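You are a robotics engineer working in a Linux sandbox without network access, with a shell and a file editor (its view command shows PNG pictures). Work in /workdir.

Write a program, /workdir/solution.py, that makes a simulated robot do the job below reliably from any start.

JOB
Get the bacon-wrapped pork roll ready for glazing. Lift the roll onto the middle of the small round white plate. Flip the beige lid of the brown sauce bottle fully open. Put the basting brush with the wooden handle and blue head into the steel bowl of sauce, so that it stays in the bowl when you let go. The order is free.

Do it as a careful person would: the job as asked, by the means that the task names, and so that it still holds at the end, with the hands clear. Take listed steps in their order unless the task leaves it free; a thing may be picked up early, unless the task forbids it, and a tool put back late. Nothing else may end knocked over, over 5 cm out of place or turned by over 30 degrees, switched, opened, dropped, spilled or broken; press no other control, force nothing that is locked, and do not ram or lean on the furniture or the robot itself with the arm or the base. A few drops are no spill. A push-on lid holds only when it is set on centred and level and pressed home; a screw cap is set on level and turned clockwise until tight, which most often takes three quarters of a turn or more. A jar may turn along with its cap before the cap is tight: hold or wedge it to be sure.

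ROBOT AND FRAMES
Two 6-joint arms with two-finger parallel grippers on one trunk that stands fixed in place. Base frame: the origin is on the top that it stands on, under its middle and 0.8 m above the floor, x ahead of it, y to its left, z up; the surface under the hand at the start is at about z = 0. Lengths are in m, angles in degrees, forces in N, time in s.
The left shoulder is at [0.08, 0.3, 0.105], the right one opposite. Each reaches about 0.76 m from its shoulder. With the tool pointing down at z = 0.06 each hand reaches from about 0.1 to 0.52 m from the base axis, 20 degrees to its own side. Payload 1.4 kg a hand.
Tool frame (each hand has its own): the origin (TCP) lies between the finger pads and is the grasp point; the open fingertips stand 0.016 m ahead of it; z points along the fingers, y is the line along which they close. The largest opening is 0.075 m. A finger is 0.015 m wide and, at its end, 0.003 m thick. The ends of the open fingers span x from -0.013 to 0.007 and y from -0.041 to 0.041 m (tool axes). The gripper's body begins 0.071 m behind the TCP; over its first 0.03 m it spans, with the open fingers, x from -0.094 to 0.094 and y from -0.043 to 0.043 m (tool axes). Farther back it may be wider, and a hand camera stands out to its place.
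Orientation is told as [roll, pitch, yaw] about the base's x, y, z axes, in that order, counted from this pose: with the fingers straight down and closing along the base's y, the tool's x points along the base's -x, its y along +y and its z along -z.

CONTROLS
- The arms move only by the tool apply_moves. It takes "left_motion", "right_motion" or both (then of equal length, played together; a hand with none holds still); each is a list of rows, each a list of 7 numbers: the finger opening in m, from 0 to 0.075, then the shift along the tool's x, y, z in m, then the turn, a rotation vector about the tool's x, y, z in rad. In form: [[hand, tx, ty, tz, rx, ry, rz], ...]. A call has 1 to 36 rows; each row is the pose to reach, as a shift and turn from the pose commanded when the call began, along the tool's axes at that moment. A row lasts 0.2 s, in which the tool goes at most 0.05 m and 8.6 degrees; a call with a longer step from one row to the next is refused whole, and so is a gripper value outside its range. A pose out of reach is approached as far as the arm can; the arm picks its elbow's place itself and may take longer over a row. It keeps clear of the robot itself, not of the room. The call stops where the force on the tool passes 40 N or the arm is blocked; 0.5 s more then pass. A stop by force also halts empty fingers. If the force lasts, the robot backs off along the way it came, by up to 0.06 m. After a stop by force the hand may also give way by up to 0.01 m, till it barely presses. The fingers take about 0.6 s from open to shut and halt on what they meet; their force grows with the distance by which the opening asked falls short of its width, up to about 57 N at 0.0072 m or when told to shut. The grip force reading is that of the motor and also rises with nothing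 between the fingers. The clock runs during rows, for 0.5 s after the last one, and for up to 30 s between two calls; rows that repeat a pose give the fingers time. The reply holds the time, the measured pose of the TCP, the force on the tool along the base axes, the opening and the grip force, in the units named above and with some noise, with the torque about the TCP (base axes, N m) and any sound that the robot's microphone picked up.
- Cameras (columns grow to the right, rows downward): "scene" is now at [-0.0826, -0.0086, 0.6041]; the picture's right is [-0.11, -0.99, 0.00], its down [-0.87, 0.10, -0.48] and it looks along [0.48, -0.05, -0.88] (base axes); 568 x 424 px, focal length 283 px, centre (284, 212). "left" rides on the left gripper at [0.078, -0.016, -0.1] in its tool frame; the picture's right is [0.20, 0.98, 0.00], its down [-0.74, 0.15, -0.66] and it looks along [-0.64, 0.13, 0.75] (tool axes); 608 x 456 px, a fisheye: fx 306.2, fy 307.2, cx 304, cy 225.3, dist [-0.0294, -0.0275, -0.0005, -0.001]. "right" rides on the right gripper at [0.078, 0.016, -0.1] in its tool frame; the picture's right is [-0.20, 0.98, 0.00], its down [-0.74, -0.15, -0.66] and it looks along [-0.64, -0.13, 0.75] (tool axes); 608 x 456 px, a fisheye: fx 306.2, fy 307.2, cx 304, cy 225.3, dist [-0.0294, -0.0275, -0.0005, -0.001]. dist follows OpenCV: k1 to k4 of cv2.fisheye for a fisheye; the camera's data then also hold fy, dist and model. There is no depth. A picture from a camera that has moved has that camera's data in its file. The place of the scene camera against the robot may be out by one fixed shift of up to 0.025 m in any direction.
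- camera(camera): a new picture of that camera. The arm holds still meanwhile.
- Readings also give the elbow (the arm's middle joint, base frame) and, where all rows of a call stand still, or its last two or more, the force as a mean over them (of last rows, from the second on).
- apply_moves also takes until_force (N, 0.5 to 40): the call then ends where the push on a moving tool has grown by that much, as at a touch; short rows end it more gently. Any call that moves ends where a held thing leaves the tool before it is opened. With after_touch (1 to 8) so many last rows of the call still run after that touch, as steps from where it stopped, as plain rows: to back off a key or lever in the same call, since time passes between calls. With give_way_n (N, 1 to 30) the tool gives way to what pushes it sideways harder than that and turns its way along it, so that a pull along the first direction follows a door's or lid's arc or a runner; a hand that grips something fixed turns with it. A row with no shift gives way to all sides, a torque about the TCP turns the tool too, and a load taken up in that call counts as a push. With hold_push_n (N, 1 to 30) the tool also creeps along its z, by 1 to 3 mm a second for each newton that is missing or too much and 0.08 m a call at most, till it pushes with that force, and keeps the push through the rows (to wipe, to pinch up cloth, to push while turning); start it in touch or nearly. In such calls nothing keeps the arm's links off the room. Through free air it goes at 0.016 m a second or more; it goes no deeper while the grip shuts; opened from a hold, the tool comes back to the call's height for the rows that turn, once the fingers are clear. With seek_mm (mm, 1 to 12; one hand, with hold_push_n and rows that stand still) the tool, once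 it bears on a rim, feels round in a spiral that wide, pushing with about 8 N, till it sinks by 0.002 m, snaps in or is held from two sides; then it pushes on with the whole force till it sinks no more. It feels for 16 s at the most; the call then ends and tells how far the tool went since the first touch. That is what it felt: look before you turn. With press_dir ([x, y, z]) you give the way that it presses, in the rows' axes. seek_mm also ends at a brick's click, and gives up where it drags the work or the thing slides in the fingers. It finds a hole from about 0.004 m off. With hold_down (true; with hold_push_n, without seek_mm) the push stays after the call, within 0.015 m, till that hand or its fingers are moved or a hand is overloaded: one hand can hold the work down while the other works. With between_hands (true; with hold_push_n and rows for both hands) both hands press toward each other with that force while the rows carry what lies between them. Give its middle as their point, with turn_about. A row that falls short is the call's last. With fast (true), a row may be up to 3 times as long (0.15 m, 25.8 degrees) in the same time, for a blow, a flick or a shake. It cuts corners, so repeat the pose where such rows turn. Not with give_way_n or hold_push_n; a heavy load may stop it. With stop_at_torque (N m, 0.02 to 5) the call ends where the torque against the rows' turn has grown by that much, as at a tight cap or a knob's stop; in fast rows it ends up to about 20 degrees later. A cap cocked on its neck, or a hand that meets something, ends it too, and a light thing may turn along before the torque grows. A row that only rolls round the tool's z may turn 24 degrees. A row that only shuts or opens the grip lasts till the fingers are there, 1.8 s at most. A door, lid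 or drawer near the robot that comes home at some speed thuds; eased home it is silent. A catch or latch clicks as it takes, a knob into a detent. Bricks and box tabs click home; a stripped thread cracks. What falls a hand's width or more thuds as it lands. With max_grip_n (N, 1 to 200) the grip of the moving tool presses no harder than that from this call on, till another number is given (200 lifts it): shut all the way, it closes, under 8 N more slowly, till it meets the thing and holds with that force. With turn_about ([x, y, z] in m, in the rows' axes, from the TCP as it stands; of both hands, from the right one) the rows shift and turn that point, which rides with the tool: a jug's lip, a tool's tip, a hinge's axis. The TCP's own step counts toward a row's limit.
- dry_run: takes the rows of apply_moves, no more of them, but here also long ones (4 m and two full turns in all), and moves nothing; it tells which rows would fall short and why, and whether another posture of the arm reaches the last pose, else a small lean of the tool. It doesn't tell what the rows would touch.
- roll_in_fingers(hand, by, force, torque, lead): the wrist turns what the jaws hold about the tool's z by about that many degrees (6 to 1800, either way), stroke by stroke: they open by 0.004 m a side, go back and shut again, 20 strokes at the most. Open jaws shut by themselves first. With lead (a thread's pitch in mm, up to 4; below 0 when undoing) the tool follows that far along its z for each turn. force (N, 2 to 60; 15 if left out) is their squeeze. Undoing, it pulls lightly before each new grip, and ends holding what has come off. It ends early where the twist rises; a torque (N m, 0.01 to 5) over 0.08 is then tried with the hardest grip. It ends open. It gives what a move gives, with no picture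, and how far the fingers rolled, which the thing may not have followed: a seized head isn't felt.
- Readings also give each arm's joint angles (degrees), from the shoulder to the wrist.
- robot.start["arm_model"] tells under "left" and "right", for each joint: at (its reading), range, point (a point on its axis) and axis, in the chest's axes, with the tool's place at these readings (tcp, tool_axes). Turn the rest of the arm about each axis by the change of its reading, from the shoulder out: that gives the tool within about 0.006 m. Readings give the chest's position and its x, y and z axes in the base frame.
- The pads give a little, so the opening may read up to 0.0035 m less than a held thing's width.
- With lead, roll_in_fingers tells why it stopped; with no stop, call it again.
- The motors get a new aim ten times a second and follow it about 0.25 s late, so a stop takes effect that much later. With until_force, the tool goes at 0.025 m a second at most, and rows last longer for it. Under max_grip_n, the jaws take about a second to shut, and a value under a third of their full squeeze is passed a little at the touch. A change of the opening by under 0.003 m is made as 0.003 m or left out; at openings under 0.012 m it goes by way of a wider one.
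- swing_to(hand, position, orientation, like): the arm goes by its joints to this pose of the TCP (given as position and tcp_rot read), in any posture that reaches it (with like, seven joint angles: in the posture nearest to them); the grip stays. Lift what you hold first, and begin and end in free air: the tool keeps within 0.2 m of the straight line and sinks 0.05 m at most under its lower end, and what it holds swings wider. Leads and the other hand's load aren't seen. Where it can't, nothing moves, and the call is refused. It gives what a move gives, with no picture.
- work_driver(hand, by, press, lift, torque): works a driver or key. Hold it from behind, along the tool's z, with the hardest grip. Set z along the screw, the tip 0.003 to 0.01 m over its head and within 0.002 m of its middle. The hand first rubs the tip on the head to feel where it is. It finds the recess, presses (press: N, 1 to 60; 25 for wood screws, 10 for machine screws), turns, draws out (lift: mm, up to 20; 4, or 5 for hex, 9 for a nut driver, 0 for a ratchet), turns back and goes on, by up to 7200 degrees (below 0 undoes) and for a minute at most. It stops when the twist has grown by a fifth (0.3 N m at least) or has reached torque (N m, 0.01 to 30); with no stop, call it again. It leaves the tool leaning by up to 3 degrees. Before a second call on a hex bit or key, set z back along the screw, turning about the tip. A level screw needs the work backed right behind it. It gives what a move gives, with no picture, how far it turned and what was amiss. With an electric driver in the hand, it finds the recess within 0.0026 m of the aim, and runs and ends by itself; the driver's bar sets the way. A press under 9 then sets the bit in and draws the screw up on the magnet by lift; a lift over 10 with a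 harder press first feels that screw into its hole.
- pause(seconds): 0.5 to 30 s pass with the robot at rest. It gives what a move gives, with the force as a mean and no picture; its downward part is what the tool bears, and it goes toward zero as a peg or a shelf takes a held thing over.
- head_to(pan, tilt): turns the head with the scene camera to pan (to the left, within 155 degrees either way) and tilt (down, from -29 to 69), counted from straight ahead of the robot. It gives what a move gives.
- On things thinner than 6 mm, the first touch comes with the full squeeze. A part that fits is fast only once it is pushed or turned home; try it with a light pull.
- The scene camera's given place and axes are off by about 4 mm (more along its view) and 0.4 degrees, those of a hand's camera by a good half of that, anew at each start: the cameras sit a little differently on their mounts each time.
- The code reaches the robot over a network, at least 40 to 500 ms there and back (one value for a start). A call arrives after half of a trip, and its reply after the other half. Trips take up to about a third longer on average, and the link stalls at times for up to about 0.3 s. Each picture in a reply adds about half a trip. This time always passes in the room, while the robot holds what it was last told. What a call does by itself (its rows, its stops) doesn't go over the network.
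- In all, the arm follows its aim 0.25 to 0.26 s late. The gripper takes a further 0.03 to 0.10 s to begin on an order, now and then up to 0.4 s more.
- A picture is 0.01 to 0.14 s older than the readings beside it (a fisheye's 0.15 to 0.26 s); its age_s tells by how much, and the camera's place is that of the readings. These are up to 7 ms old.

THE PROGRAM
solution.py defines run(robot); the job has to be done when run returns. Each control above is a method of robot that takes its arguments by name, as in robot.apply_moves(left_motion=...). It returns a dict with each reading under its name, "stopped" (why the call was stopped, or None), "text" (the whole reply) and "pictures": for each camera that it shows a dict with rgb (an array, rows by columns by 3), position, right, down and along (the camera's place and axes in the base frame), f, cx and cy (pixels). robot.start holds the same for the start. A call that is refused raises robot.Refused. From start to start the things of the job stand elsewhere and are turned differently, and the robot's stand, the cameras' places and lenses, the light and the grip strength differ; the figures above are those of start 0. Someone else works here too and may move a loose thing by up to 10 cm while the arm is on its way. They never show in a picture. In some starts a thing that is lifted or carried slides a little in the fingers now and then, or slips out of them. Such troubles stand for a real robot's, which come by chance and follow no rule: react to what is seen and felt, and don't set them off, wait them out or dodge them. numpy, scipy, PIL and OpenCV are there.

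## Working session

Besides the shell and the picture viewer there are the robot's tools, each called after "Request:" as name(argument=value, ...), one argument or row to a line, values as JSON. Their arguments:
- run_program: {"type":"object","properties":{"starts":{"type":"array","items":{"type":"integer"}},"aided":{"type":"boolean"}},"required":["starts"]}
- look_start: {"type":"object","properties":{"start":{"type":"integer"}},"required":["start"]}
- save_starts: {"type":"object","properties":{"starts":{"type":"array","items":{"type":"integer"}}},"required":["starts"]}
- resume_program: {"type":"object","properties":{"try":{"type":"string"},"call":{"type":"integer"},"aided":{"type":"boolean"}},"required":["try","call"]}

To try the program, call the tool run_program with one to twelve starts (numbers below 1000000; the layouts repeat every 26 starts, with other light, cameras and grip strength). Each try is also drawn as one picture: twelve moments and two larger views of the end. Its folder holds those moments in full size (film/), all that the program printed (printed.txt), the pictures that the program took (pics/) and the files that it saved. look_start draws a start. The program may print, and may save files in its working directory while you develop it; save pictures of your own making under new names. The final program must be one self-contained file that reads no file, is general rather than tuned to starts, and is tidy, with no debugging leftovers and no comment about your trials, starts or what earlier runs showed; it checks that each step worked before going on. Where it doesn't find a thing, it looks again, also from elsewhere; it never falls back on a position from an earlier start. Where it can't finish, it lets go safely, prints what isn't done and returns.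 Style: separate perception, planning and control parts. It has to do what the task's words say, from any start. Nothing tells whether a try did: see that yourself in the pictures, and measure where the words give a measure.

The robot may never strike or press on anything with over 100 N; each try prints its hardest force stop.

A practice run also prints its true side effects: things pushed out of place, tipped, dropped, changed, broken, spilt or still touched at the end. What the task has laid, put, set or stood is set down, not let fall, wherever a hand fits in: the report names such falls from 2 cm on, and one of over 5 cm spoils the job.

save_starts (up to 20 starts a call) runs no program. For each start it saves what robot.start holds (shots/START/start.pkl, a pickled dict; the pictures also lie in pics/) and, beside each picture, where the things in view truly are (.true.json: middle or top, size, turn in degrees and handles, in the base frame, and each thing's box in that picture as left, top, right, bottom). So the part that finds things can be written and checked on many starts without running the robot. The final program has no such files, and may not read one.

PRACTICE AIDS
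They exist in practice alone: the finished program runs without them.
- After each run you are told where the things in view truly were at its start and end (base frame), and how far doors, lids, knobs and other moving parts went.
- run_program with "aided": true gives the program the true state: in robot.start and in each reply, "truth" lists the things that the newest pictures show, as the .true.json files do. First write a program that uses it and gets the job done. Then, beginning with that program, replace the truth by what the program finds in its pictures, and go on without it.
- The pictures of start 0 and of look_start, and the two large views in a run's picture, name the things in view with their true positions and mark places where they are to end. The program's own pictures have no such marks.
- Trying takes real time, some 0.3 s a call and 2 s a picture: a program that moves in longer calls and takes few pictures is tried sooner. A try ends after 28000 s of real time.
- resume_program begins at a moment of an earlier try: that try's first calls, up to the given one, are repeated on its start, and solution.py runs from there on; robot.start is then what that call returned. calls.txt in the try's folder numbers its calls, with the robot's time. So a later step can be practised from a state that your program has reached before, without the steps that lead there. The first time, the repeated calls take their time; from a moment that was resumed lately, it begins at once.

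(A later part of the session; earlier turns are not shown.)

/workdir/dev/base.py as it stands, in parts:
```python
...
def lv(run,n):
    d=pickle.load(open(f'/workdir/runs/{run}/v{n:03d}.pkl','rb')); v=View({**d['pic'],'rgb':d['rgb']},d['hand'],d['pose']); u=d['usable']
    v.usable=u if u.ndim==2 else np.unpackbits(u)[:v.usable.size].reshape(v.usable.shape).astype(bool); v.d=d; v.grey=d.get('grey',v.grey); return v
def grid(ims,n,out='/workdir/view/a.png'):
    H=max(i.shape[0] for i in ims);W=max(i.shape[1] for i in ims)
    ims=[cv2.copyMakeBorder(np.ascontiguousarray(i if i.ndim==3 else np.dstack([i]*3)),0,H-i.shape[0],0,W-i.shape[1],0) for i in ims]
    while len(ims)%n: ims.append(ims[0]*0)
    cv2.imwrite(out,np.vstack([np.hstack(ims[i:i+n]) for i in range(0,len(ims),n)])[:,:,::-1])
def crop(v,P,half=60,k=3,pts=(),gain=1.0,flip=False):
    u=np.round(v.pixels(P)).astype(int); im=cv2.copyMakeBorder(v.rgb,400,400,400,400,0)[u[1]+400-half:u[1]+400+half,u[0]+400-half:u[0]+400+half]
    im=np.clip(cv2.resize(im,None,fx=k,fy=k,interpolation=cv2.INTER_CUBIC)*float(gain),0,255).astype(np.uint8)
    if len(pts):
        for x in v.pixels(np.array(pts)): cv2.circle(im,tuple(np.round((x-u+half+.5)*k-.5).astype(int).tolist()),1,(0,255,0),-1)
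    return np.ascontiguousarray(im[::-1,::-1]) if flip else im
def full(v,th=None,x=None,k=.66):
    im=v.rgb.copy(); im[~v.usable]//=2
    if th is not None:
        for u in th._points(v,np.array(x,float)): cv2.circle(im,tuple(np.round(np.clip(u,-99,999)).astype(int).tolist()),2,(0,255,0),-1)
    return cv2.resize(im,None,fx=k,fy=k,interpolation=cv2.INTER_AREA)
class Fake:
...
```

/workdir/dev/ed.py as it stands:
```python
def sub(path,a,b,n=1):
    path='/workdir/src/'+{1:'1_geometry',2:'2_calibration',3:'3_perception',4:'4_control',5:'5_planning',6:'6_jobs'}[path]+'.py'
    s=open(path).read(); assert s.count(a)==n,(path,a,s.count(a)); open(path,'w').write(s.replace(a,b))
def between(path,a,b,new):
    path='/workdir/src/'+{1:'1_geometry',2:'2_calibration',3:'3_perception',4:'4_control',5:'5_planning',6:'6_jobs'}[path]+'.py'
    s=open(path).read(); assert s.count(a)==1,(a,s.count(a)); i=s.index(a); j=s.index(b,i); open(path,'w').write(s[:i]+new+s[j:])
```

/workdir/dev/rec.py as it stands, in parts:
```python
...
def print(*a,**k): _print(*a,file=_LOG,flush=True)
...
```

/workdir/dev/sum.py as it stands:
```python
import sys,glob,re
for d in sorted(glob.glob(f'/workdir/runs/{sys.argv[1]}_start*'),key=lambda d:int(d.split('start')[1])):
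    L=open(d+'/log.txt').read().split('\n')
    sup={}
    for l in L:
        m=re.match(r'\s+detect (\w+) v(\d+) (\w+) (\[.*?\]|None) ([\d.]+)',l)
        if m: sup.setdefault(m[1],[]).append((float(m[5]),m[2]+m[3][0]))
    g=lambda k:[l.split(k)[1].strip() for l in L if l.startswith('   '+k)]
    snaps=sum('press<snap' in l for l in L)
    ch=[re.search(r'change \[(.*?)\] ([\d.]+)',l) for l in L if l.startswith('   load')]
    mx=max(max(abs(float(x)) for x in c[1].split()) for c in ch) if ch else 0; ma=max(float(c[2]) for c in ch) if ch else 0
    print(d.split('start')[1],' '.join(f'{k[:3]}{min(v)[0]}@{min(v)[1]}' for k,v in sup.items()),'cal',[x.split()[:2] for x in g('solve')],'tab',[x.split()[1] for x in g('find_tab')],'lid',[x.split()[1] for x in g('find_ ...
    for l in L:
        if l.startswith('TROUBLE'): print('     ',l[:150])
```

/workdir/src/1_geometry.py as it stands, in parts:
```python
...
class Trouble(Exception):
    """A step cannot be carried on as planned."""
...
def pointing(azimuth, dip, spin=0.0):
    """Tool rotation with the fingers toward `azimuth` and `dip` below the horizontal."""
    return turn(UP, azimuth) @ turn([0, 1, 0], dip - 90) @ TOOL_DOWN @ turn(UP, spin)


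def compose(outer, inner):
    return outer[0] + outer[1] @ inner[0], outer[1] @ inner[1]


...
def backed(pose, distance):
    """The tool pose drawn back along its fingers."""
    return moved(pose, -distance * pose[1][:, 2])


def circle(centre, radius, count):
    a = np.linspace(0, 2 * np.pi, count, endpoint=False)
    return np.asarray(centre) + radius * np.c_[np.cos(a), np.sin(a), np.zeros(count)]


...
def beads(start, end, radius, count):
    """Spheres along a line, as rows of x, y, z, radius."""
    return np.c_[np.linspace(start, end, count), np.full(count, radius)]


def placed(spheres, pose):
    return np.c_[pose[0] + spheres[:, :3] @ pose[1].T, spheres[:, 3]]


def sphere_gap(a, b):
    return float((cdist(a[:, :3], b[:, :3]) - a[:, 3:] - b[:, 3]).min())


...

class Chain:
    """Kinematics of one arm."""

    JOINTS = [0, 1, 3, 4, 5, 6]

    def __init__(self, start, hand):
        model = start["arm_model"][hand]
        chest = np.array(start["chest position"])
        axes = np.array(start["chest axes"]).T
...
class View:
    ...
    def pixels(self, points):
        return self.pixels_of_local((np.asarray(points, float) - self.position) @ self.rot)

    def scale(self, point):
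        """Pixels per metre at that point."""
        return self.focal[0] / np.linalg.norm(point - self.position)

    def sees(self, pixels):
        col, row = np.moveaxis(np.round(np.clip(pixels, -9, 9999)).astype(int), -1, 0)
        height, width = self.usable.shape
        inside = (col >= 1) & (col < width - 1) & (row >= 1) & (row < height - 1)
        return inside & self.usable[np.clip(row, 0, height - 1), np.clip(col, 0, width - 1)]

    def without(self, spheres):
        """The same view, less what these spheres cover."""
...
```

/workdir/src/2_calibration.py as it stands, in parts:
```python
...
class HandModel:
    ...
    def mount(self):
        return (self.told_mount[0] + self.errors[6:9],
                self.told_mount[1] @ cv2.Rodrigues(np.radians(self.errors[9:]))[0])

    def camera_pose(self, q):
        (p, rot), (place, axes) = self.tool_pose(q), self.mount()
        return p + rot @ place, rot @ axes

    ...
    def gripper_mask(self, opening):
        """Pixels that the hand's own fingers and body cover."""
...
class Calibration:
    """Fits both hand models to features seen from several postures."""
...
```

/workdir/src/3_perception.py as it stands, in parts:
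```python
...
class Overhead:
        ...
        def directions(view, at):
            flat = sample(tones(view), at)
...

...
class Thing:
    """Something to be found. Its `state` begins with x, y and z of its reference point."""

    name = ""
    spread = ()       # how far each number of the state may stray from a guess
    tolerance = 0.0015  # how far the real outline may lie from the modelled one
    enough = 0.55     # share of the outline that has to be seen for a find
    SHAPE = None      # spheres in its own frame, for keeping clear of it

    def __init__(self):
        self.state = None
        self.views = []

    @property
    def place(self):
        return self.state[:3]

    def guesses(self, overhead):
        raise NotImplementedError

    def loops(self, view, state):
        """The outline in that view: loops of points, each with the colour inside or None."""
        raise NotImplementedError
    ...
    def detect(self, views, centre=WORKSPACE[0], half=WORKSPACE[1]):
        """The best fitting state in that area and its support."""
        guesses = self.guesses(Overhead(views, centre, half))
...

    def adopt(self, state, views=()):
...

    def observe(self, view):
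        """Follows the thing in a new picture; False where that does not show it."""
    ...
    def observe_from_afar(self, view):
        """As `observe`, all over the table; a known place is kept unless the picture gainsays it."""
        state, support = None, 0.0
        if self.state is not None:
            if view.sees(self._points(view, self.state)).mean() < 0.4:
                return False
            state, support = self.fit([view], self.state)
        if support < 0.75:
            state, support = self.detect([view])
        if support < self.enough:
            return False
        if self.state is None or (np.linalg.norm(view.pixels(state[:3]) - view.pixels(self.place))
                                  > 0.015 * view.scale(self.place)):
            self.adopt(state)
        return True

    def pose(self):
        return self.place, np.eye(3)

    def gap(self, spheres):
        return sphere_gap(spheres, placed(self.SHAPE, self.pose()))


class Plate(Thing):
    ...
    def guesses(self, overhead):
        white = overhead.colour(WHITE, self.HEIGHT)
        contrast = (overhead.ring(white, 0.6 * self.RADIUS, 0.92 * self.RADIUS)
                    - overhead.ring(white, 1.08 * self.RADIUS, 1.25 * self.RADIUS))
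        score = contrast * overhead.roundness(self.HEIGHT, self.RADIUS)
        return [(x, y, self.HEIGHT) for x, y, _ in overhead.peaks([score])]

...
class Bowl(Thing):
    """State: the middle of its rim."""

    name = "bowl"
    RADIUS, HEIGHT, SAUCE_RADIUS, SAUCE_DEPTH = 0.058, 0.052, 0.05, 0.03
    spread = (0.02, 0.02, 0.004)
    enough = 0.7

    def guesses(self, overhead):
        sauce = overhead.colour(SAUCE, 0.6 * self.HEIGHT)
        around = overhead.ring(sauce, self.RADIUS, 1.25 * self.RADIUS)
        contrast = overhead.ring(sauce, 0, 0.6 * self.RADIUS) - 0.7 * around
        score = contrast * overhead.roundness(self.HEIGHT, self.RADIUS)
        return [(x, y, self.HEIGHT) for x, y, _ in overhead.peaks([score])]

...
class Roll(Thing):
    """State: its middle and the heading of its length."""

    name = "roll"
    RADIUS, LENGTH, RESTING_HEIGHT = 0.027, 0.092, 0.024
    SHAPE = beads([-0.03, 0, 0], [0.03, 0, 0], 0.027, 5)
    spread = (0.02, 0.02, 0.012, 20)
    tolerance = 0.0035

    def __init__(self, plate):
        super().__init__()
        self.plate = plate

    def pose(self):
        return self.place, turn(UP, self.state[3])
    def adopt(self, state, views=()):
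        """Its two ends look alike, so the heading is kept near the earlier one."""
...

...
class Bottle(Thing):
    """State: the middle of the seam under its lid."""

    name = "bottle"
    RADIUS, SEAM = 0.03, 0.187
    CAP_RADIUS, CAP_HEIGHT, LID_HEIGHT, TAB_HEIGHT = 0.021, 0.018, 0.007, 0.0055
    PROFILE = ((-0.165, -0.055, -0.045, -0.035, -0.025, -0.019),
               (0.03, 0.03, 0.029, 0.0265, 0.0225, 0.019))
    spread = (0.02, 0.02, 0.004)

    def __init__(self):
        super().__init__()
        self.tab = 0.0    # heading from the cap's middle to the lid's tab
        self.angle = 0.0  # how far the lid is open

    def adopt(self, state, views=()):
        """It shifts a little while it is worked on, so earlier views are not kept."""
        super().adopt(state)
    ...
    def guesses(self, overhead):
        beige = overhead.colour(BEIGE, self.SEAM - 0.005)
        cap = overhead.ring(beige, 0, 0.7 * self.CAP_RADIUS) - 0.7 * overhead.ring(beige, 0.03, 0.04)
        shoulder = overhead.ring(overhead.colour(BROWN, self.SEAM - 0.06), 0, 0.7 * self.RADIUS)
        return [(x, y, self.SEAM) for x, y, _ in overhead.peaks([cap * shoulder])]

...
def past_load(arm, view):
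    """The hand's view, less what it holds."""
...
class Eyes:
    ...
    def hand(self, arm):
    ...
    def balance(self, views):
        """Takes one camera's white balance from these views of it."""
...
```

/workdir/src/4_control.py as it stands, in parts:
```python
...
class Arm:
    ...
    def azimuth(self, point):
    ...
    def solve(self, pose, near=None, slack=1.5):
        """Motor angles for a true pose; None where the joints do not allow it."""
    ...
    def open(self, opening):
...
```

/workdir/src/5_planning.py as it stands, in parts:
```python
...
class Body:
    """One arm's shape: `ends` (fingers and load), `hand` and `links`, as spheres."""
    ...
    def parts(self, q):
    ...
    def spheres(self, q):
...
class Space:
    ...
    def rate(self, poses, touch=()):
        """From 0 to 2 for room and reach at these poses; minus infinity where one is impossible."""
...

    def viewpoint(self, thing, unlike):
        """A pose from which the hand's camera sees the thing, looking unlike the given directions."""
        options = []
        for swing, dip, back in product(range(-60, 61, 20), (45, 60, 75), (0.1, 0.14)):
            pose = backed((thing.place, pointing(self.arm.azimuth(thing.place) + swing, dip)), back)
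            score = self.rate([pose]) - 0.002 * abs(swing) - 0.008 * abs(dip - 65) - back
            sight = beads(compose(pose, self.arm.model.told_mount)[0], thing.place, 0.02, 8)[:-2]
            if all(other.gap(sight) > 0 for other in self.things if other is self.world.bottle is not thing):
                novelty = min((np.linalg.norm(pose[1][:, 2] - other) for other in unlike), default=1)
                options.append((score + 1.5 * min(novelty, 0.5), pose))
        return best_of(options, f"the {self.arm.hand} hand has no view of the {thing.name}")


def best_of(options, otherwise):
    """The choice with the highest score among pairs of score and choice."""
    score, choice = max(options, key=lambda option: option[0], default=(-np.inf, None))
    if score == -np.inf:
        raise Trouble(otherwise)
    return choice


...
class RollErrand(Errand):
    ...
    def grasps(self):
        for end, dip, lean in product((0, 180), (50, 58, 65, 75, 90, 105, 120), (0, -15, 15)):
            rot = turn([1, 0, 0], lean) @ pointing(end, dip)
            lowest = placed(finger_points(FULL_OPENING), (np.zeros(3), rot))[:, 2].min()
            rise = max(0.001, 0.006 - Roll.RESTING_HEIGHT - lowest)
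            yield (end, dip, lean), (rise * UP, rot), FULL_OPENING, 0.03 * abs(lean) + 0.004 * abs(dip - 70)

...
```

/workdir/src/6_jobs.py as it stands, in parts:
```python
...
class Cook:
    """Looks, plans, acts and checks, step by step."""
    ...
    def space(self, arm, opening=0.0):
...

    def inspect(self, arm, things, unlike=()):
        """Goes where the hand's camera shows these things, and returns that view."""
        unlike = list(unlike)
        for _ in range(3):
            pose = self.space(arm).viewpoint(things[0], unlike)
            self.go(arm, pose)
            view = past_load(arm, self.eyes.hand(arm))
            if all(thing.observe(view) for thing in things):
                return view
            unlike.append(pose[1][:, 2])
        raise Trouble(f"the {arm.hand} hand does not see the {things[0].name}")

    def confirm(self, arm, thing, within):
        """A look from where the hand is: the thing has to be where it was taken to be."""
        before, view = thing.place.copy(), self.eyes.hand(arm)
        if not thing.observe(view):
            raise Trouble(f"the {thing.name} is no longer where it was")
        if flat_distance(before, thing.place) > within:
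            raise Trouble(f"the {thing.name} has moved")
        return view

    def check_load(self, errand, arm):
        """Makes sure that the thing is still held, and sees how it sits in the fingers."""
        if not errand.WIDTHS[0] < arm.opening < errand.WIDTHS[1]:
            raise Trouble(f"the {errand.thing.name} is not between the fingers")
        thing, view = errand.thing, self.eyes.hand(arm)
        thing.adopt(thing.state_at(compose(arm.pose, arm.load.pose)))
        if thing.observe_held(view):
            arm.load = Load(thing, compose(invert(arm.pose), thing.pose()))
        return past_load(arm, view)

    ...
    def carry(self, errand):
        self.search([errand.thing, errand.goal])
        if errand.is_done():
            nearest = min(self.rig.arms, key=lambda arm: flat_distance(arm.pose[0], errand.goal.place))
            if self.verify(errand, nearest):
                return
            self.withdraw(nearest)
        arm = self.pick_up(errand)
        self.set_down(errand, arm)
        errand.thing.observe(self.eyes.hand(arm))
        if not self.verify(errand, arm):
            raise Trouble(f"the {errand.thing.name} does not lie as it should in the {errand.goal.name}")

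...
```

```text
start 23: the program ran to its end; ended at 235 s after 123 calls; force stops 0; side effects: none; picture: runs/019_start23/film.png
truly, at the start (base frame, m): bacon-wrapped pork roll middle [0.438, 0.234, 0.043]; side plate top [0.38, -0.07, 0.006], turned -90.0 degrees; sauce flip lid middle [0.239, 0.05, 0.191], turned to -0.0 degrees (shut 0.0, open 150.0); pastry brush middle [0.251, -0.221, 0.022], turned -92.0 degrees; steel sauce bowl middle [0.44, -0.235, 0.026], turned -90.0 degrees; clear zip bag middle [0.466, 0.237, 0.02], its own corners [[0.355, 0.385, 0.02], [0.329, 0.113, 0.02], [0.578, 0.089, 0.02], [0.604, 0.361, 0.02]], 100% lying open; slab of sliced bacon middle [0.354, 0.424, 0.026]; black sifter cap middle [0.542, 0.398, 0.145], turned -90.0 degrees; ham slice middle [0.487, -0.387, 0.003], its own corners [[0.437, -0.337, 0.003], [0.437, -0.437, 0.003], [0.537, -0.437, 0.003], [0.537, -0.337, 0.003]], 100% lying open; barbecue rub shaker middle [0.542, 0.398, 0.086], turned -90.0 degrees; pounded pork cutlet middle [0.376, -0.436, 0.007]; bacon wrapper middle [0.346, 0.448, 0.018], its own corners [[0.187, 0.49, 0.023], [0.229, 0.318, 0.0], [0.525, 0.415, 0.02], [0.382, 0.546, 0.07]], 99% lying open; white prep tray middle [0.485, -0.44, 0.008], turned -90.0 degrees; tongs middle [0.268, -0.436, 0.015], turned -90.0 degrees; bamboo cutting board middle [0.59, 0.237, 0.01], turned -92.0 degrees; Swiss cheese slice middle [0.487, -0.495, 0.003], its own corners [[0.442, -0.45, 0.003], [0.442, -0.54, 0.003], [0.532, -0.54, 0.003], [0.532, -0.45, 0.003]], 100% lying open
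truly, at the end (base frame, m): bacon-wrapped pork roll middle [0.383, -0.072, 0.029]; side plate top [0.38, -0.07, 0.006], turned -90.0 degrees; sauce flip lid middle [0.281, 0.049, 0.195], turned to 150.0 degrees (shut 0.0, open 150.0); pastry brush middle [0.441, -0.178, 0.058], turned -90.0 degrees; steel sauce bowl middle [0.44, -0.235, 0.026], turned -90.0 degrees; slab of sliced bacon middle [0.354, 0.424, 0.026]; tongs middle [0.268, -0.436, 0.015], turned -90.0 degrees; bacon wrapper middle [0.346, 0.448, 0.018], its own corners [[0.187, 0.49, 0.023], [0.229, 0.318, 0.0], [0.525, 0.415, 0.02], [0.382, 0.546, 0.07]], 99% lying open; shaker flap middle [0.539, 0.392, 0.167], turned to 62.0 degrees (shut 0.0, open 130.0); pounded pork cutlet middle [0.376, -0.436, 0.007]; black sifter cap middle [0.542, 0.398, 0.145], turned -90.0 degrees; barbecue sauce bottle middle [0.24, 0.05, 0.093], turned -91.0 degrees; clear zip bag middle [0.466, 0.237, 0.02], its own corners [[0.355, 0.385, 0.02], [0.328, 0.113, 0.02], [0.577, 0.089, 0.02], [0.604, 0.361, 0.02]], 100% lying open; barbecue rub shaker middle [0.542, 0.398, 0.086], turned -90.0 degrees; ham slice middle [0.487, -0.387, 0.003], its own corners [[0.437, -0.337, 0.003], [0.437, -0.437, 0.003], [0.537, -0.437, 0.003], [0.537, -0.337, 0.003]], 100% lying open; white prep tray middle [0.485, -0.44, 0.008], turned -90.0 degrees
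truly, parts that move: sauce flip lid turns from 0 (shut) to 150 (open) degrees: -0 at the start, -0 to 150 on the way, 150 at the end; shaker flap turns from 0 (shut) to 130 (open) degrees: 62 at the start, 62 to 62 on the way, 62 at the end
All three steps are done.

start 24: the program ran to its end; ended at 266 s after 126 calls; force stops 0; side effects: none; picture: runs/019_start24/film.png
truly, at the start (base frame, m): bacon-wrapped pork roll middle [0.438, 0.284, 0.043]; side plate top [0.38, -0.02, 0.006], turned -90.0 degrees; sauce flip lid middle [0.239, 0.1, 0.191], turned to -0.0 degrees (shut 0.0, open 150.0); pastry brush middle [0.251, -0.171, 0.022], turned -92.0 degrees; steel sauce bowl middle [0.44, -0.185, 0.026], turned -90.0 degrees; clear zip bag middle [0.466, 0.287, 0.02], its own corners [[0.355, 0.435, 0.02], [0.329, 0.163, 0.02], [0.578, 0.139, 0.02], [0.604, 0.411, 0.02]], 100% lying open; pounded pork cutlet middle [0.376, -0.386, 0.007]; ham slice middle [0.487, -0.337, 0.003], its own corners [[0.437, -0.287, 0.003], [0.437, -0.387, 0.003], [0.537, -0.387, 0.003], [0.537, -0.287, 0.003]], 100% lying open; white prep tray middle [0.485, -0.39, 0.008], turned -90.0 degrees; tongs middle [0.268, -0.386, 0.015], turned -90.0 degrees; slab of sliced bacon middle [0.354, 0.474, 0.026]; shaker flap middle [0.539, 0.442, 0.167], turned to 62.0 degrees (shut 0.0, open 130.0); black sifter cap middle [0.542, 0.448, 0.145], turned -90.0 degrees; barbecue rub shaker middle [0.542, 0.448, 0.086], turned -90.0 degrees; Swiss cheese slice middle [0.487, -0.445, 0.003], its own corners [[0.442, -0.4, 0.003], [0.442, -0.49, 0.003], [0.532, -0.49, 0.003], [0.532, -0.4, 0.003]], 100% lying open; bamboo cutting board middle [0.59, 0.287, 0.01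], turned -92.0 degrees
truly, at the end (base frame, m): bacon-wrapped pork roll middle [0.379, -0.022, 0.029]; side plate top [0.38, -0.02, 0.006], turned -90.0 degrees; sauce flip lid middle [0.281, 0.1, 0.195], turned to 150.0 degrees (shut 0.0, open 150.0); pastry brush middle [0.44, -0.131, 0.057], turned -92.0 degrees; steel sauce bowl middle [0.44, -0.185, 0.026], turned -90.0 degrees; tongs middle [0.268, -0.386, 0.015], turned -90.0 degrees; barbecue sauce bottle middle [0.239, 0.1, 0.093], turned -89.0 degrees; pounded pork cutlet middle [0.376, -0.386, 0.007]; slab of sliced bacon middle [0.354, 0.474, 0.026]; clear zip bag middle [0.466, 0.287, 0.02], its own corners [[0.355, 0.435, 0.02], [0.329, 0.162, 0.02], [0.578, 0.139, 0.02], [0.604, 0.411, 0.02]], 100% lying open; shaker flap middle [0.539, 0.442, 0.167], turned to 62.0 degrees (shut 0.0, open 130.0); bacon wrapper middle [0.346, 0.498, 0.018], its own corners [[0.187, 0.54, 0.023], [0.229, 0.368, 0.0], [0.525, 0.465, 0.02], [0.382, 0.596, 0.07]], 99% lying open; black sifter cap middle [0.542, 0.448, 0.145], turned -90.0 degrees; barbecue rub shaker middle [0.542, 0.448, 0.086], turned -90.0 degrees; ham slice middle [0.487, -0.337, 0.003], its own corners [[0.437, -0.287, 0.003], [0.437, -0.387, 0.003], [0.537, -0.387, 0.003], [0.537, -0.287, 0.003]], 100% lying open; white prep tray middle [0.485, -0.39, 0.008], turned -90.0 degrees
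truly, parts that move: sauce flip lid turns from 0 (shut) to 150 (open) degrees: -0 at the start, -0 to 150 on the way, 150 at the end; shaker flap turns from 0 (shut) to 130 (open) degrees: 62 at the start, 62 to 62 on the way, 62 at the end
All three steps are done.
```

```bash
cd /workdir && python3 dev/sum.py 019
```

```text
13 pla0.78@14r bow0.58@46s rol0.83@14r bru0.36@46s bot0.72@37l cal [['0.49', '68']] tab ['179.0'] lid ['0.0', '38.0', '150.0', '148.0'] snap 3 hold ['left -78 -0.22 70 14'] slide 2.3 4.0 ver ['0.0057', '0.0547']
14 pla0.75@14r bow0.62@35s rol0.78@19l bru0.7@14r bot0.77@39r cal [['0.45', '57']] tab ['178.0'] lid ['0.0', '38.0', '152.0', '150.0'] snap 6 hold ['right 84 -0.09 -70 14'] slide 2.3 4.0 ver ['0.0018', '0.0546']
15 pla0.62@14r bow0.83@31r rol0.81@14r bru0.45@14r bot0.57@14r cal [['0.57', '62']] tab ['178.0'] lid ['0.0', '54.0', '150.0', '150.0'] snap 6 hold ['left -78 -0.22 80 2'] slide 2.6 1.2 ver ['0.001', '0.0561']
16 pla0.93@14r bow0.64@38s rol0.79@24l bru0.56@38s bot0.8@41r cal [['0.38', '66']] tab ['176.0'] lid ['0.0', '36.0', '148.0', '148.0'] snap 3 hold ['left -88 -0.09 70 14'] slide 3.4 5.1 ver ['0.0072', '0.0549']
      TROUBLE the brush has moved
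17 pla0.84@14r bow0.87@15s rol0.82@24l bru0.77@14r bot0.78@42r cal [['0.44', '61']] tab ['180.0'] lid ['0.0', '34.0', '154.0', '154.0'] snap 3 hold ['right 83 -0.09 -70 14'] slide 3.2 0.3 ver ['0.0027']
      TROUBLE the brush has moved
      TROUBLE the right arm was stopped: stopped in row 7 (right hand): the held thing left the tool; the commanded pose is now the measured one
      TROUBLE no hand can take the brush to the bowl
      TROUBLE no hand can take the brush to the bowl
      TROUBLE no hand can take the brush to the bowl
      TROUBLE no hand can take the brush to the bowl
      TROUBLE no hand can take the brush to the bowl
      TROUBLE no hand can take the brush to the bowl
      TROUBLE no hand can take the brush to the bowl
      TROUBLE no hand can take the brush to the bowl
      TROUBLE no hand can take the brush to the bowl
      TROUBLE no hand can take the brush to the bowl
      TROUBLE no hand can take the brush to the bowl
      TROUBLE no hand can take the brush to the bowl
18 pla0.67@14r bow0.62@49s rol0.81@24l bru0.0@28r bot0.79@41r cal [['0.51', '58']] tab ['181.0'] lid ['0.0', '78.0', '152.0', '150.0'] snap 8 hold ['left -77 -0.22 80 2'] slide 3.3 6.0 ver ['0.0012', '0.0548']
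      TROUBLE the brush is no longer where it was
19 pla0.8@14r bow0.59@35s rol0.78@18l bru0.46@35s bot0.78@39l cal [['0.44', '65']] tab ['179.0'] lid ['0.0', '30.0', '150.0', '148.0'] snap 3 hold ['left -78 -0.22 70 14'] slide 6.4 0.8 ver ['0.0046', '0.0571']
20 pla0.74@14r bow0.67@40s rol0.82@25l bru0.23@51s bot0.77@43r cal [['0.46', '62']] tab ['178.0'] lid ['0.0', '32.0', '152.0', '150.0'] snap 3 hold ['right 82 -0.09 -70 14'] slide 4.5 1.8 ver ['0.0032', '0.0563']
      TROUBLE the right arm was stopped: stopped in row 10 (right hand): the held thing left the tool; the commanded pose is now the measured one
21 pla0.68@14r bow0.7@35s rol0.82@24l bru0.63@14r bot0.78@39l cal [['0.52', '54']] tab ['178.0'] lid ['0.0', '78.0', '152.0', '152.0'] snap 7 hold ['left -78 -0.22 80 2'] slide 1.5 1.3 ver ['0.0043', '0.0572']
22 pla0.83@14r bow0.79@14r rol0.85@19l bru0.0@30r bot0.75@55l cal [['0.39', '70']] tab ['177.0'] lid ['2.0', '34.0', '148.0', '148.0'] snap 3 hold ['left -87 -0.09 70 14'] slide 2.2 3.3 ver ['0.0039', '0.0552']
      TROUBLE the brush has moved
      TROUBLE the right hand does not see the brush
      TROUBLE the right hand does not see the brush
      TROUBLE the right hand does not see the brush
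      TROUBLE the right hand does not see the brush
      TROUBLE the right hand does not see the brush
      TROUBLE the right hand does not see the brush
23 pla0.86@14r bow0.88@14r rol0.78@19l bru0.71@34r bot0.77@38r cal [['0.4', '61']] tab ['177.0'] lid ['0.0', '32.0', '154.0', '152.0'] snap 4 hold ['right 83 -0.09 -70 14'] slide 3.0 4.4 ver ['0.0044', '0.0586']
24 pla0.68@14r bow0.67@35s rol0.82@19l bru0.74@14r bot0.72@14r cal [['0.48', '57']] tab ['179.0'] lid ['2.0', '68.0', '150.0', '150.0'] snap 7 hold ['left -76 -0.22 80 2'] slide 4.2 4.9 ver ['0.0038', '0.0555']
```

```bash
cd /workdir && sed -n '/verify True/,/no hand can/p' runs/019_start17/log.txt | cut -c1-175 | head -48; echo; sed -n '/verify True/,$p' runs/019_start22/log.txt | cut -c1-165 | head -34; grep "detect brush" runs/019_start22/log.txt | tail -8 | cut -c1-150
```

```text
   verify True 0.0027
#56 l t96 cpu0.4 go<withdraw n15 aim [0.27 0.32 0.26] err [ 1.7  0.6 -3.2] F [0.3, -1.1, -2.8] w 0.0747 
   plan_grasp right (180, 80, 0.033) 0.045
#58 r t99 cpu1.1 go<inspect n6 aim [ 0.206 -0.2    0.113] err [-3.9  0.9 -1. ] F [-1.6, -0.7, -2.1] w 0.075 
   detect brush v27 right [  0.2706  -0.2189   0.0141 265.3092  13.9004] 0.99 T [0.251, -0.221, 0.022] -92.0 11 
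   observe brush True [  0.2706  -0.2189   0.0141 265.3092  13.9004]
   plan_grasp right (180, 80, 0.033) 0.045
#60 r t105 cpu1.4 go<pick_up n15 aim [ 0.274 -0.182  0.086] err [-1.5  1.3  0.7] F [-1.6, -1.7, -0.8] w 0.045 
   detect brush v28 right [  0.2464  -0.1548   0.008  268.0376  -2.9729] 1.0 T [0.24, -0.163, 0.006] -94.0 0 
   observe brush True [  0.2464  -0.1548   0.008  268.0376  -2.9729]
TROUBLE the brush has moved
#62 r t110 cpu0.7 go<withdraw n13 aim [ 0.27 -0.32  0.26] err [1.6 1.5 0.6] F [-1.9, -1.0, -2.1] w 0.045 
   plan_grasp right (180, 80, 0.033) 0.045
#64 r t114 cpu1.5 go<inspect n7 aim [ 0.196 -0.153  0.095] err [-3.5  0.3  1.6] F [-0.5, 0.0, 1.1] w 0.045 
   detect brush v30 right [  0.2583  -0.159   -0.0019 264.2042   3.3726] 0.94 T [0.24, -0.163, 0.006] -94.0 0 
   observe brush True [  0.2465  -0.1552   0.0073 268.1004   0.2145]
#66 r t119 cpu0.9 go<pick_up n15 aim [ 0.247 -0.136  0.086] err [-0.1 -0.3 -0.2] F [-1.2, -1.8, -0.4] w 0.045 
   detect brush v31 right [  0.2475  -0.154    0.004  267.3198   4.1062] 0.97 T [0.24, -0.163, 0.006] -94.0 0 
   observe brush True [  0.2471  -0.1544   0.0074 267.6072   0.8519]
#68 r t121 cpu0.7 pick_up<carry n2 aim [ 0.248 -0.132  0.071] err [ 0.4 -0.4  0.1] F [0.5, -0.5, 1.1] w 0.045 
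#69 r t124 cpu0.0 feel<pick_up n10 aim [ 0.248 -0.124  0.026] err [-0.8  0.3  1.3] F [0.4, -1.0, 1.9] w 0.045 
#70 r t125 cpu0.0 feel<pick_up n3 aim [ 0.249 -0.122  0.016] err [0. 0. 0.] F [0.7, -0.9, 1.5] w 0.045 stopped in row 4 (right hand): the force on the tool changed by as much 
#71 r t126 cpu0.0 pick_up<carry n1 aim [ 0.249 -0.122  0.017] err [ 0.  -0.1 -0.8] F [1.4, 0.2, -2.0] w 0.045 
#72 r t130 cpu0.0 shut<pick_up n1 aim [ 0.249 -0.122  0.017] err [ 0.4  0.4 -0.1] F [0.6, 0.0, 0.3] w 0.0158 
#73 r t131 cpu0.0 pick_up<carry n3 aim [ 0.248 -0.122  0.057] err [ 0.4  0.1 -1.7] F [-1.6, -1.7, -2.2] w 0.0158 
   load v32 [32.1 -0.1  7.5] change [-1.8 -0.1  3.2] 0.3 [  0.2478  -0.1526   0.0427 -92.3127   0.4   ] T [0.24, -0.162, 0.044] -94.0 0 
   plan_drop 270
#76 r t135 cpu0.4 go<set_down n19 aim [ 0.319 -0.15   0.104] err [0. 0. 0.] F [-0.8, 0.0, -0.9] w 0.0 stopped in row 7 (right hand): the held thing left the tool; the commande
TROUBLE the right arm was stopped: stopped in row 7 (right hand): the held thing left the tool; the commanded pose is now the measured one
#77 r t136 cpu0.0 open<withdraw n1 aim [ 0.319 -0.15   0.104] err [-0.   0.1 -0. ] F [0.7, -0.1, -0.1] w 0.026 
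#78 r t138 cpu0.0 back_out<withdraw n4 aim [ 0.318 -0.163  0.163] err [ 0.8 -0.2 -0.8] F [-0.4, 1.5, -1.7] w 0.026 
#79 r t142 cpu0.0 go<withdraw n13 aim [ 0.27 -0.32  0.26] err [ 0.9 -1.1 -0.2] F [0.4, -0.8, 0.3] w 0.026 
   detect brush v34 scene [  0.3039  -0.1607  -0.0072 270.3034  -6.3333] 0.99 T [0.286, -0.159, 0.019] -89.0 8 
TROUBLE no hand can take the brush to the bowl

   verify True 0.0039
#55 l t88 cpu0.5 go<withdraw n14 aim [0.27 0.32 0.26] err [ 0.9 -1.5 -1. ] F [-1.0, 0.5, -3.4] w 0.0749 
   plan_grasp right (180, 80, 0.033) 0.045
#57 r t91 cpu1.3 go<inspect n6 aim [ 0.214 -0.243  0.11 ] err [-3.4  2.2  0.9] F [0.3, -1.3, -1.0] w 0.0749 
   detect brush v27 right [  0.2556  -0.27     0.0227 270.3379   8.4053] 0.92 T [0.251, -0.271, 0.022] -92.0 11 
   observe brush True [  0.2556  -0.27     0.0227 270.3379   8.4053]
#59 r t97 cpu0.8 go<pick_up n19 aim [ 0.255 -0.24   0.098] err [-1.  -0.8  1.2] F [-0.5, -0.3, 1.6] w 0.0448 
   detect brush v28 right [  0.1676  -0.2592   0.0019 250.5884   3.5139] 0.98 T [0.172, -0.266, 0.006] -105.0 0 
   observe brush True [  0.1676  -0.2592   0.0019 250.5884   3.5139]
TROUBLE the brush has moved
#61 r t102 cpu0.7 go<withdraw n13 aim [ 0.27 -0.32  0.26] err [ 0.6  2.  -0.5] F [0.4, 1.1, -2.6] w 0.0448 
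   plan_grasp right (180, 80, 0.033) 0.045
#63 r t106 cpu1.2 go<inspect n8 aim [ 0.166 -0.274  0.073] err [-1.2  0.6  2. ] F [0.7, 1.6, 0.8] w 0.0448 
   detect brush v30 right [  0.1719  -0.2738   0.0097 248.0795  10.2854] 0.0 T [0.172, -0.266, 0.006] -105.0 0 
   observe brush False [  0.1914  -0.2793  -0.0238 252.8064   6.8282]
#65 r t108 cpu0.7 go<inspect n1 aim [ 0.166 -0.274  0.073] err [-1.  1.  1.] F [1.1, 0.2, 1.1] w 0.0448 
   detect brush v31 right [  0.1744  -0.2697   0.0071 249.7241   8.4511] 0.0 T [0.172, -0.266, 0.006] -105.0 0 
   observe brush False [  0.1914  -0.2793  -0.0238 252.8064   6.8282]
#67 r t110 cpu0.7 go<inspect n1 aim [ 0.166 -0.274  0.073] err [-0.9 -0.2  0.1] F [1.0, 1.4, 1.0] w 0.0448 
   detect brush v32 right [  0.1732  -0.2706   0.0093 248.643    9.2022] 0.0 T [0.172, -0.266, 0.006] -105.0 0 
   observe brush False [  0.1914  -0.2793  -0.0238 252.8064   6.8282]
TROUBLE the right hand does not see the brush
#69 r t112 cpu0.5 back_out<withdraw n4 aim [ 0.15  -0.272  0.131] err [ 0.7  0.6 -0.6] F [-0.9, -0.9, -2.7] w 0.0448 
#70 r t114 cpu0.0 go<withdraw n6 aim [ 0.27 -0.32  0.26] err [-2.5 -0.8 -0.2] F [-1.0, 1.0, -2.5] w 0.0448 
   plan_grasp right (180, 80, 0.033) 0.045
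#72 r t118 cpu1.1 go<inspect n8 aim [ 0.166 -0.274  0.073] err [-0.2  0.4 -1. ] F [0.3, 2.4, 1.6] w 0.0448 
   detect brush v34 right [  0.1732  -0.2709   0.0091 248.7467   9.0449] 0.0 T [0.172, -0.266, 0.006] -105.0 0 
   observe brush False [  0.1914  -0.2793  -0.0238 252.8064   6.8282]
#74 r t120 cpu0.7 go<inspect n1 aim [ 0.166 -0.274  0.073] err [-0.1 -0.2 -1.3] F [-0.5, 1.5, -0.8] w 0.0448 
   detect brush v35 right [  0.1735  -0.2702   0.0084 248.8822   8.8714] 0.0 T [0.172, -0.266, 0.006] -105.0 0 
   observe brush False [  0.1914  -0.2793  -0.0238 252.8064   6.8282]
#76 r t122 cpu0.6 go<inspect n1 aim [ 0.166 -0.274  0.073] err [-0.1 -0.2 -1.2] F [0.1, 1.1, 0.0] w 0.0448 
   detect brush v36 right [  0.1727  -0.2729   0.0086 249.1851   8.6852] 0.0 T [0.172, -0.266, 0.006] -105.0 0 
   observe brush False [  0.1914  -0.2793  -0.0238 252.8064   6.8282]
   detect brush v48 right [  0.1732  -0.2727   0.009  249.0585   8.7868] 0.0 T [0.172, -0.266, 0.006] -105.0 0 
   detect brush v50 right [  0.1745  -0.2701   0.0076 249.7646   8.0072] 0.0 T [0.172, -0.266, 0.006] -105.0 0 
   detect brush v51 right [  0.173   -0.27     0.0076 249.4861   8.994 ] 0.0 T [0.172, -0.266, 0.006] -105.0 0 
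   detect brush v52 right [  0.1741  -0.27     0.0069 249.7539   8.2633] 0.0 T [0.172, -0.266, 0.006] -105.0 0 
   detect brush v66 right [  0.1765  -0.2647   0.0069 255.2132   1.4979] 0.99 T [0.172, -0.266, 0.006] -105.0 0 
   detect brush v67 right [  0.177   -0.2633   0.0071 255.2362   2.8699] 0.97 T [0.172, -0.266, 0.006] -105.0 0 
   detect brush v72 right [  0.4549  -0.2359   0.0539 258.7367  -9.1811] 0.91 T [0.449, -0.233, 0.057] -100.0 24 
   detect brush v73 right [  0.4511  -0.2312   0.0586 258.8053 -21.4973] 0.73 T [0.449, -0.233, 0.057] -100.0 24 
```

```bash
cd /workdir && cat > dev/t11.py <<'E'
exec(open('/workdir/dev/base.py').read())
a='019_start17'; b='019_start22'
def S(r,n):
    v=lv(r,n); return full(v) if v.camera!='scene' else crop(v,np.array([.3,-.2,0]),100,2,gain=1.2)[50:350]
grid([S(a,31),S(a,33),S(a,34),S(b,28),S(b,29),S(b,30),S(b,31),S(b,32),S(b,33)],3)
E
python3 dev/t11.py
```

```text
(no output)
```

View /workdir/view/a.png

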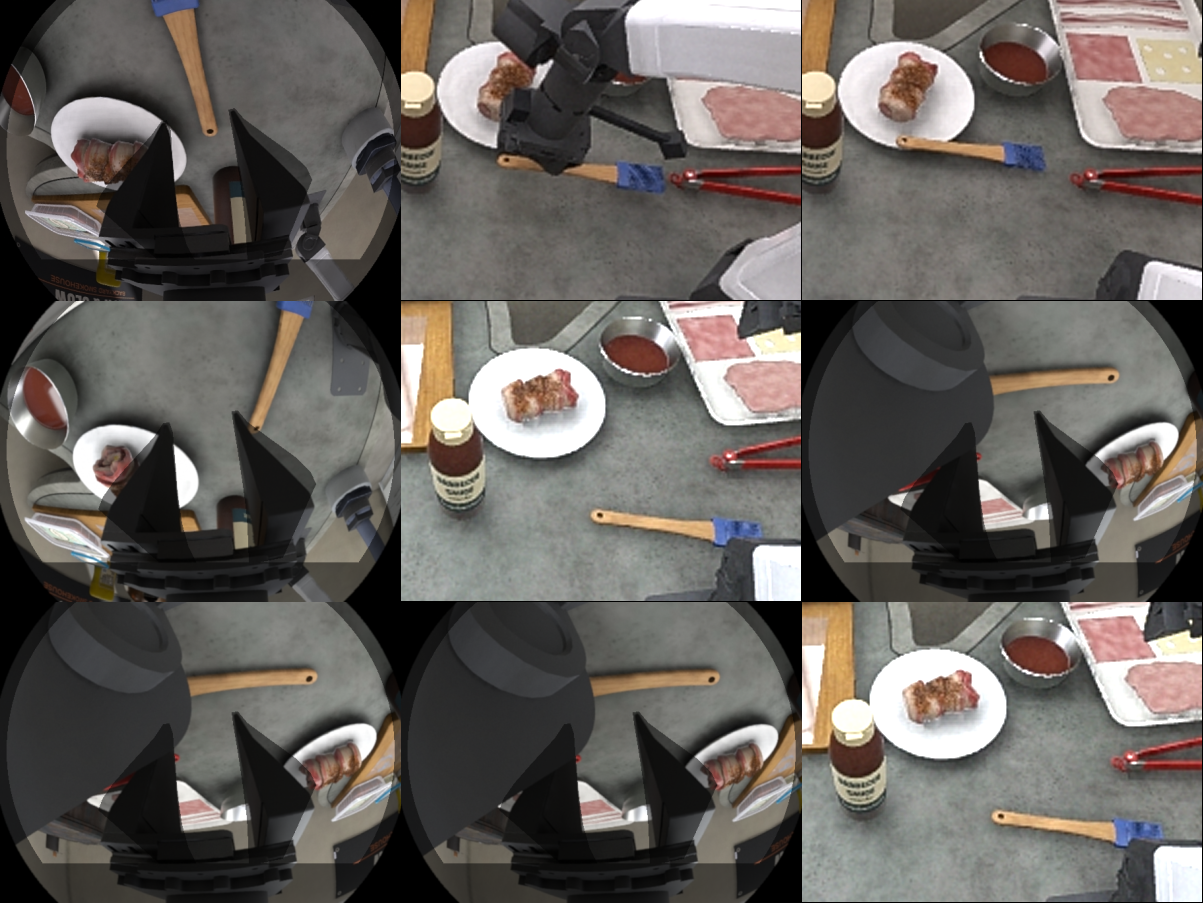

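```bash
cd /workdir && python3 - <<'E'
exec(open('/workdir/dev/ed.py').read())
# perception: grounding of far estimates, shapes for all
sub(3,'''        if self.state is None or (np.linalg.norm(view.pixels(state[:3]) - view.pixels(self.place))
                                  > 0.015 * view.scale(self.place)):
            self.adopt(state)
        return True
''','''        if self.state is None or (np.linalg.norm(view.pixels(state[:3]) - view.pixels(self.place))
                                  > 0.015 * view.scale(self.place)):
            # The distance is what such a picture tells worst, so the table has the last word on it.
            sight = view.position - state[:3]
            state[:3] += sight * max(self.least_height(state) - state[2], 0) / sight[2]
            self.adopt(state)
        return True

    def least_height(self, state):
        """The height of its reference point when it rests on the table."""
        return self.HEIGHT
''')
sub(3,'''    SHAPE = None      # spheres in its own frame, for keeping clear of it
''','''    HEIGHT = 0.0
    SHAPE = None      # spheres in its own frame, for keeping it in view and keeping clear of it
''')
sub(3,'''        return sphere_gap(spheres, placed(self.SHAPE, self.pose()))
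''','''        return sphere_gap(spheres, self.spheres())
''')
sub(3,'''    def gap(self, spheres):
        return sphere_gap(spheres, self.spheres())''','''    def spheres(self):
        return placed(self.SHAPE, self.pose())

    def gap(self, spheres):
        return sphere_gap(spheres, self.spheres())''')
sub(3,'''SAUCE_DEPTH = 0.058, 0.052, 0.05, 0.03
''','''SAUCE_DEPTH = 0.058, 0.052, 0.05, 0.03
    SHAPE = np.c_[circle([0, 0, -0.005], 0.053, 20), np.full(20, 0.006)]
''')
sub(3,"RADIUS, LENGTH, RESTING_HEIGHT = 0.027, 0.092, 0.024","RADIUS, LENGTH, HEIGHT = 0.027, 0.092, 0.024")
sub(5,"Roll.RESTING_HEIGHT","Roll.HEIGHT",2)
sub(3,'''    @property
    def tip(self):''','''    def least_height(self, state):
        return self.HALF_THICKNESS + self.HALF_LENGTH * abs(np.sin(np.radians(state[4])))

    @property
    def tip(self):''')
sub(3,"    RADIUS, SEAM = 0.03, 0.187\n","    RADIUS, HEIGHT = 0.03, 0.187\n")
sub(3,"self.SEAM","self.HEIGHT",3)
sub(3,'''               (0.03, 0.03, 0.029, 0.0265, 0.0225, 0.019))
''','''               (0.03, 0.03, 0.029, 0.0265, 0.0225, 0.019))
    SHAPE = beads([0, 0, -0.16], [0, 0, -0.01], 0.03, 7)
''')
# geometry: sight lines
sub(1,'''class Chain:''','''def hidden(eye, points, spheres):
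    """Which points lie behind one of the spheres, seen from `eye`."""
    rays, centres = points - eye, spheres[:, :3] - eye
    share = np.clip(rays @ centres.T / (rays ** 2).sum(1, keepdims=True), 0, 1)
    return (np.linalg.norm(share[..., None] * rays[:, None] - centres, axis=-1) < spheres[:, 3]).any(1)


class Chain:''')
between(5,'''    def viewpoint(self, thing, unlike):''','''def best_of(''','''    def viewpoint(self, things, unlike=(), tried=()):
        """A pose from which the hand's camera sees the things, best not along the `unlike` directions."""
        arm, aim = self.arm, things[0].place
        points = [thing.spheres()[:, :3] for thing in things]
        screens = np.vstack([self.other] + [thing.spheres() for thing in self.things if thing not in things])
        lens = copy(arm.model.lens)
        lens.usable = lens.usable & ~arm.model.gripper_mask(arm.opening)
        options = []
        for swing, dip, back in product(range(-80, 81, 20), (45, 60, 75, 90), (0.1, 0.14)):
            pose = backed((aim, pointing(arm.azimuth(aim) + swing, dip)), back)
            score = self.rate([pose])
            if score == -np.inf:
                continue
            lens.position, lens.rot = compose(pose, arm.model.mount())
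            blocks = np.vstack([screens, self.body.parts(arm.solve(pose))[2]])
            shown = min(np.mean(lens.sees(lens.pixels(each)) & ~hidden(lens.position, each, blocks))
                        for each in points)
            along = pose[1][:, 2]
            novelty = min((np.linalg.norm(along - other) for other in unlike), default=1)
            repeats = sum(np.linalg.norm(along - other) < 0.25 for other in tried)
            options.append((score + 4 * min(shown, 0.9) + 1.5 * min(novelty, 0.5) - 2 * repeats
                            - 0.002 * abs(swing) - 0.008 * abs(dip - 65) - back, pose))
        return best_of(options, f"the {arm.hand} hand has no view of the {things[0].name}")


''')
between(6,'''    def inspect(self, arm, things, unlike=()):''','''    def confirm(''','''    def look(self, arm):
        """The hand's view, less what its own arm covers."""
        return self.eyes.hand(arm).without(Body(arm, arm.opening).parts(arm.angles)[2][:-2])

    def inspect(self, arm, things, unlike=()):
        """Goes where the hand's camera shows these things, and returns that view."""
        tried = []
        for _ in range(4):
            pose = self.space(arm).viewpoint(things, unlike, tried)
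            self.go(arm, pose)
            view = past_load(arm, self.look(arm))
            if all([thing.observe(view) for thing in things]):
                return view
            tried.append(pose[1][:, 2])
        raise Trouble(f"the {arm.hand} hand does not see the " + " and the ".join(thing.name for thing in things))

''')
sub(6,"thing.place.copy(), self.eyes.hand(arm)","thing.place.copy(), self.look(arm)")
sub(6,"errand.thing, self.eyes.hand(arm)","errand.thing, self.look(arm)")
sub(6,"errand.thing.observe(self.eyes.hand(arm))","errand.thing.observe(self.look(arm))")
E
cat > dev/t11.py <<'E'
exec(open('/workdir/dev/base.py').read())
for r in ('019_start15','019_start24','019_start18','018_start9','019_start21'):
    V=[lv(r,n) for n in range(1,15)]
    L=[l for l in open(f'/workdir/runs/{r}/log.txt') if 'solve' in l][0]; import re
    e=[np.array(x.split(),float) for x in re.findall(r'\[(.*?)\]',L)]
    c=Cook(Fake(int(r.split('start')[1])))
    cal=Calibration(c.rig.models)
    for v in V: cal.add(v.d['q'],v)
    cal.solve()
    for v in V: v.position,v.rot=c.rig.models[v.camera].camera_pose(v.d['q'])
    c.eyes.balance(V[:7]); c.eyes.balance(V[7:])
    for th in c.world.things:
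        t=time.time(); o=[th.detect(x) for x in (V,V[:7],V[7:])]; print(r[4:],th.name,*[f'{None if x is None else x[:3].round(3)} {s:.2f} |' for x,s in o],round(time.time()-t,1))
E
python3 dev/t11.py
```

```text
start15 plate [ 0.378 -0.011  0.021] 0.62 | [ 0.362 -0.018  0.025] 0.53 | [ 0.378 -0.01   0.02 ] 0.91 | 0.4
start15 bowl [ 0.442 -0.174  0.052] 0.90 | [ 0.431 -0.194  0.052] 0.48 | [ 0.442 -0.174  0.052] 0.90 | 0.9
start15 roll [0.421 0.284 0.043] 0.81 | [0.421 0.284 0.043] 0.81 | [0.425 0.322 0.043] 0.68 | 1.9
start15 brush [ 0.234 -0.173  0.031] 0.45 | [ 0.234 -0.172  0.031] 0.73 | [ 0.255 -0.164  0.023] 0.98 | 5.4
start15 bottle [0.236 0.101 0.189] 0.57 | [0.224 0.101 0.19 ] 0.83 | [0.236 0.103 0.188] 0.88 | 1.0
start24 plate [ 0.386 -0.013  0.02 ] 0.68 | [ 0.376 -0.007  0.025] 0.64 | [ 0.387 -0.012  0.02 ] 0.92 | 0.5
start24 bowl [ 0.451 -0.176  0.052] 0.88 | [ 0.439 -0.168  0.06 ] 0.57 | [ 0.451 -0.176  0.052] 0.88 | 0.9
start24 roll [0.428 0.295 0.043] 0.83 | [0.429 0.295 0.042] 0.84 | [0.438 0.298 0.042] 0.85 | 2.1
start24 brush [ 0.252 -0.167  0.027] 0.74 | [ 0.251 -0.164  0.028] 0.89 | [ 0.263 -0.165  0.022] 0.98 | 5.8
start24 bottle [0.244 0.099 0.188] 0.72 | [0.236 0.108 0.189] 0.81 | [0.244 0.102 0.188] 0.89 | 0.9
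start18 plate [ 0.377 -0.015  0.026] 0.67 | [ 0.379 -0.021  0.023] 0.63 | [ 0.381 -0.01   0.021] 0.96 | 0.4
start18 bowl [ 0.446 -0.174  0.053] 0.84 | [ 0.449 -0.19   0.053] 0.59 | [ 0.446 -0.174  0.053] 0.85 | 0.8
start18 roll [0.427 0.284 0.042] 0.81 | [0.427 0.282 0.042] 0.81 | [0.431 0.296 0.042] 0.95 | 2.0
start18 brush [ 0.255 -0.175  0.028] 0.85 | [ 0.255 -0.178  0.027] 0.87 | [ 0.256 -0.169  0.03 ] 0.98 | 5.6
start18 bottle [0.236 0.096 0.19 ] 0.81 | [0.236 0.094 0.189] 0.85 | [0.238 0.103 0.188] 0.91 | 0.9
start9 plate [ 0.38  -0.019  0.02 ] 0.69 | [ 0.372 -0.023  0.02 ] 0.69 | [ 0.38  -0.017  0.018] 0.93 | 0.4
start9 bowl [ 0.439 -0.184  0.051] 0.87 | [ 0.434 -0.192  0.051] 0.57 | [ 0.439 -0.184  0.051] 0.87 | 0.8
start9 roll [0.433 0.28  0.039] 0.84 | [0.433 0.28  0.039] 0.84 | [0.443 0.291 0.035] 0.93 | 2.0
start9 brush [ 0.242 -0.17   0.026] 0.76 | [ 0.242 -0.173  0.025] 0.93 | [ 0.252 -0.168  0.022] 0.97 | 6.2
start9 bottle [0.238 0.095 0.187] 0.69 | [0.236 0.097 0.187] 0.89 | [0.241 0.102 0.186] 0.89 | 1.0
start21 plate [ 0.374 -0.018  0.019] 0.68 | [ 0.37  -0.022  0.018] 0.71 | [ 0.374 -0.016  0.017] 0.92 | 0.4
start21 bowl [ 0.436 -0.182  0.048] 0.86 | [ 0.434 -0.192  0.048] 0.56 | [ 0.436 -0.182  0.048] 0.86 | 0.8
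start21 roll [0.427 0.283 0.039] 0.84 | [0.427 0.283 0.039] 0.84 | [0.429 0.316 0.037] 0.66 | 1.9
start21 brush [ 0.241 -0.17   0.024] 0.63 | [ 0.241 -0.178  0.023] 0.89 | [ 0.248 -0.169  0.022] 0.98 | 5.4
start21 bottle [0.235 0.098 0.187] 0.82 | [0.233 0.098 0.187] 0.86 | [0.235 0.099 0.187] 0.85 | 0.8
```

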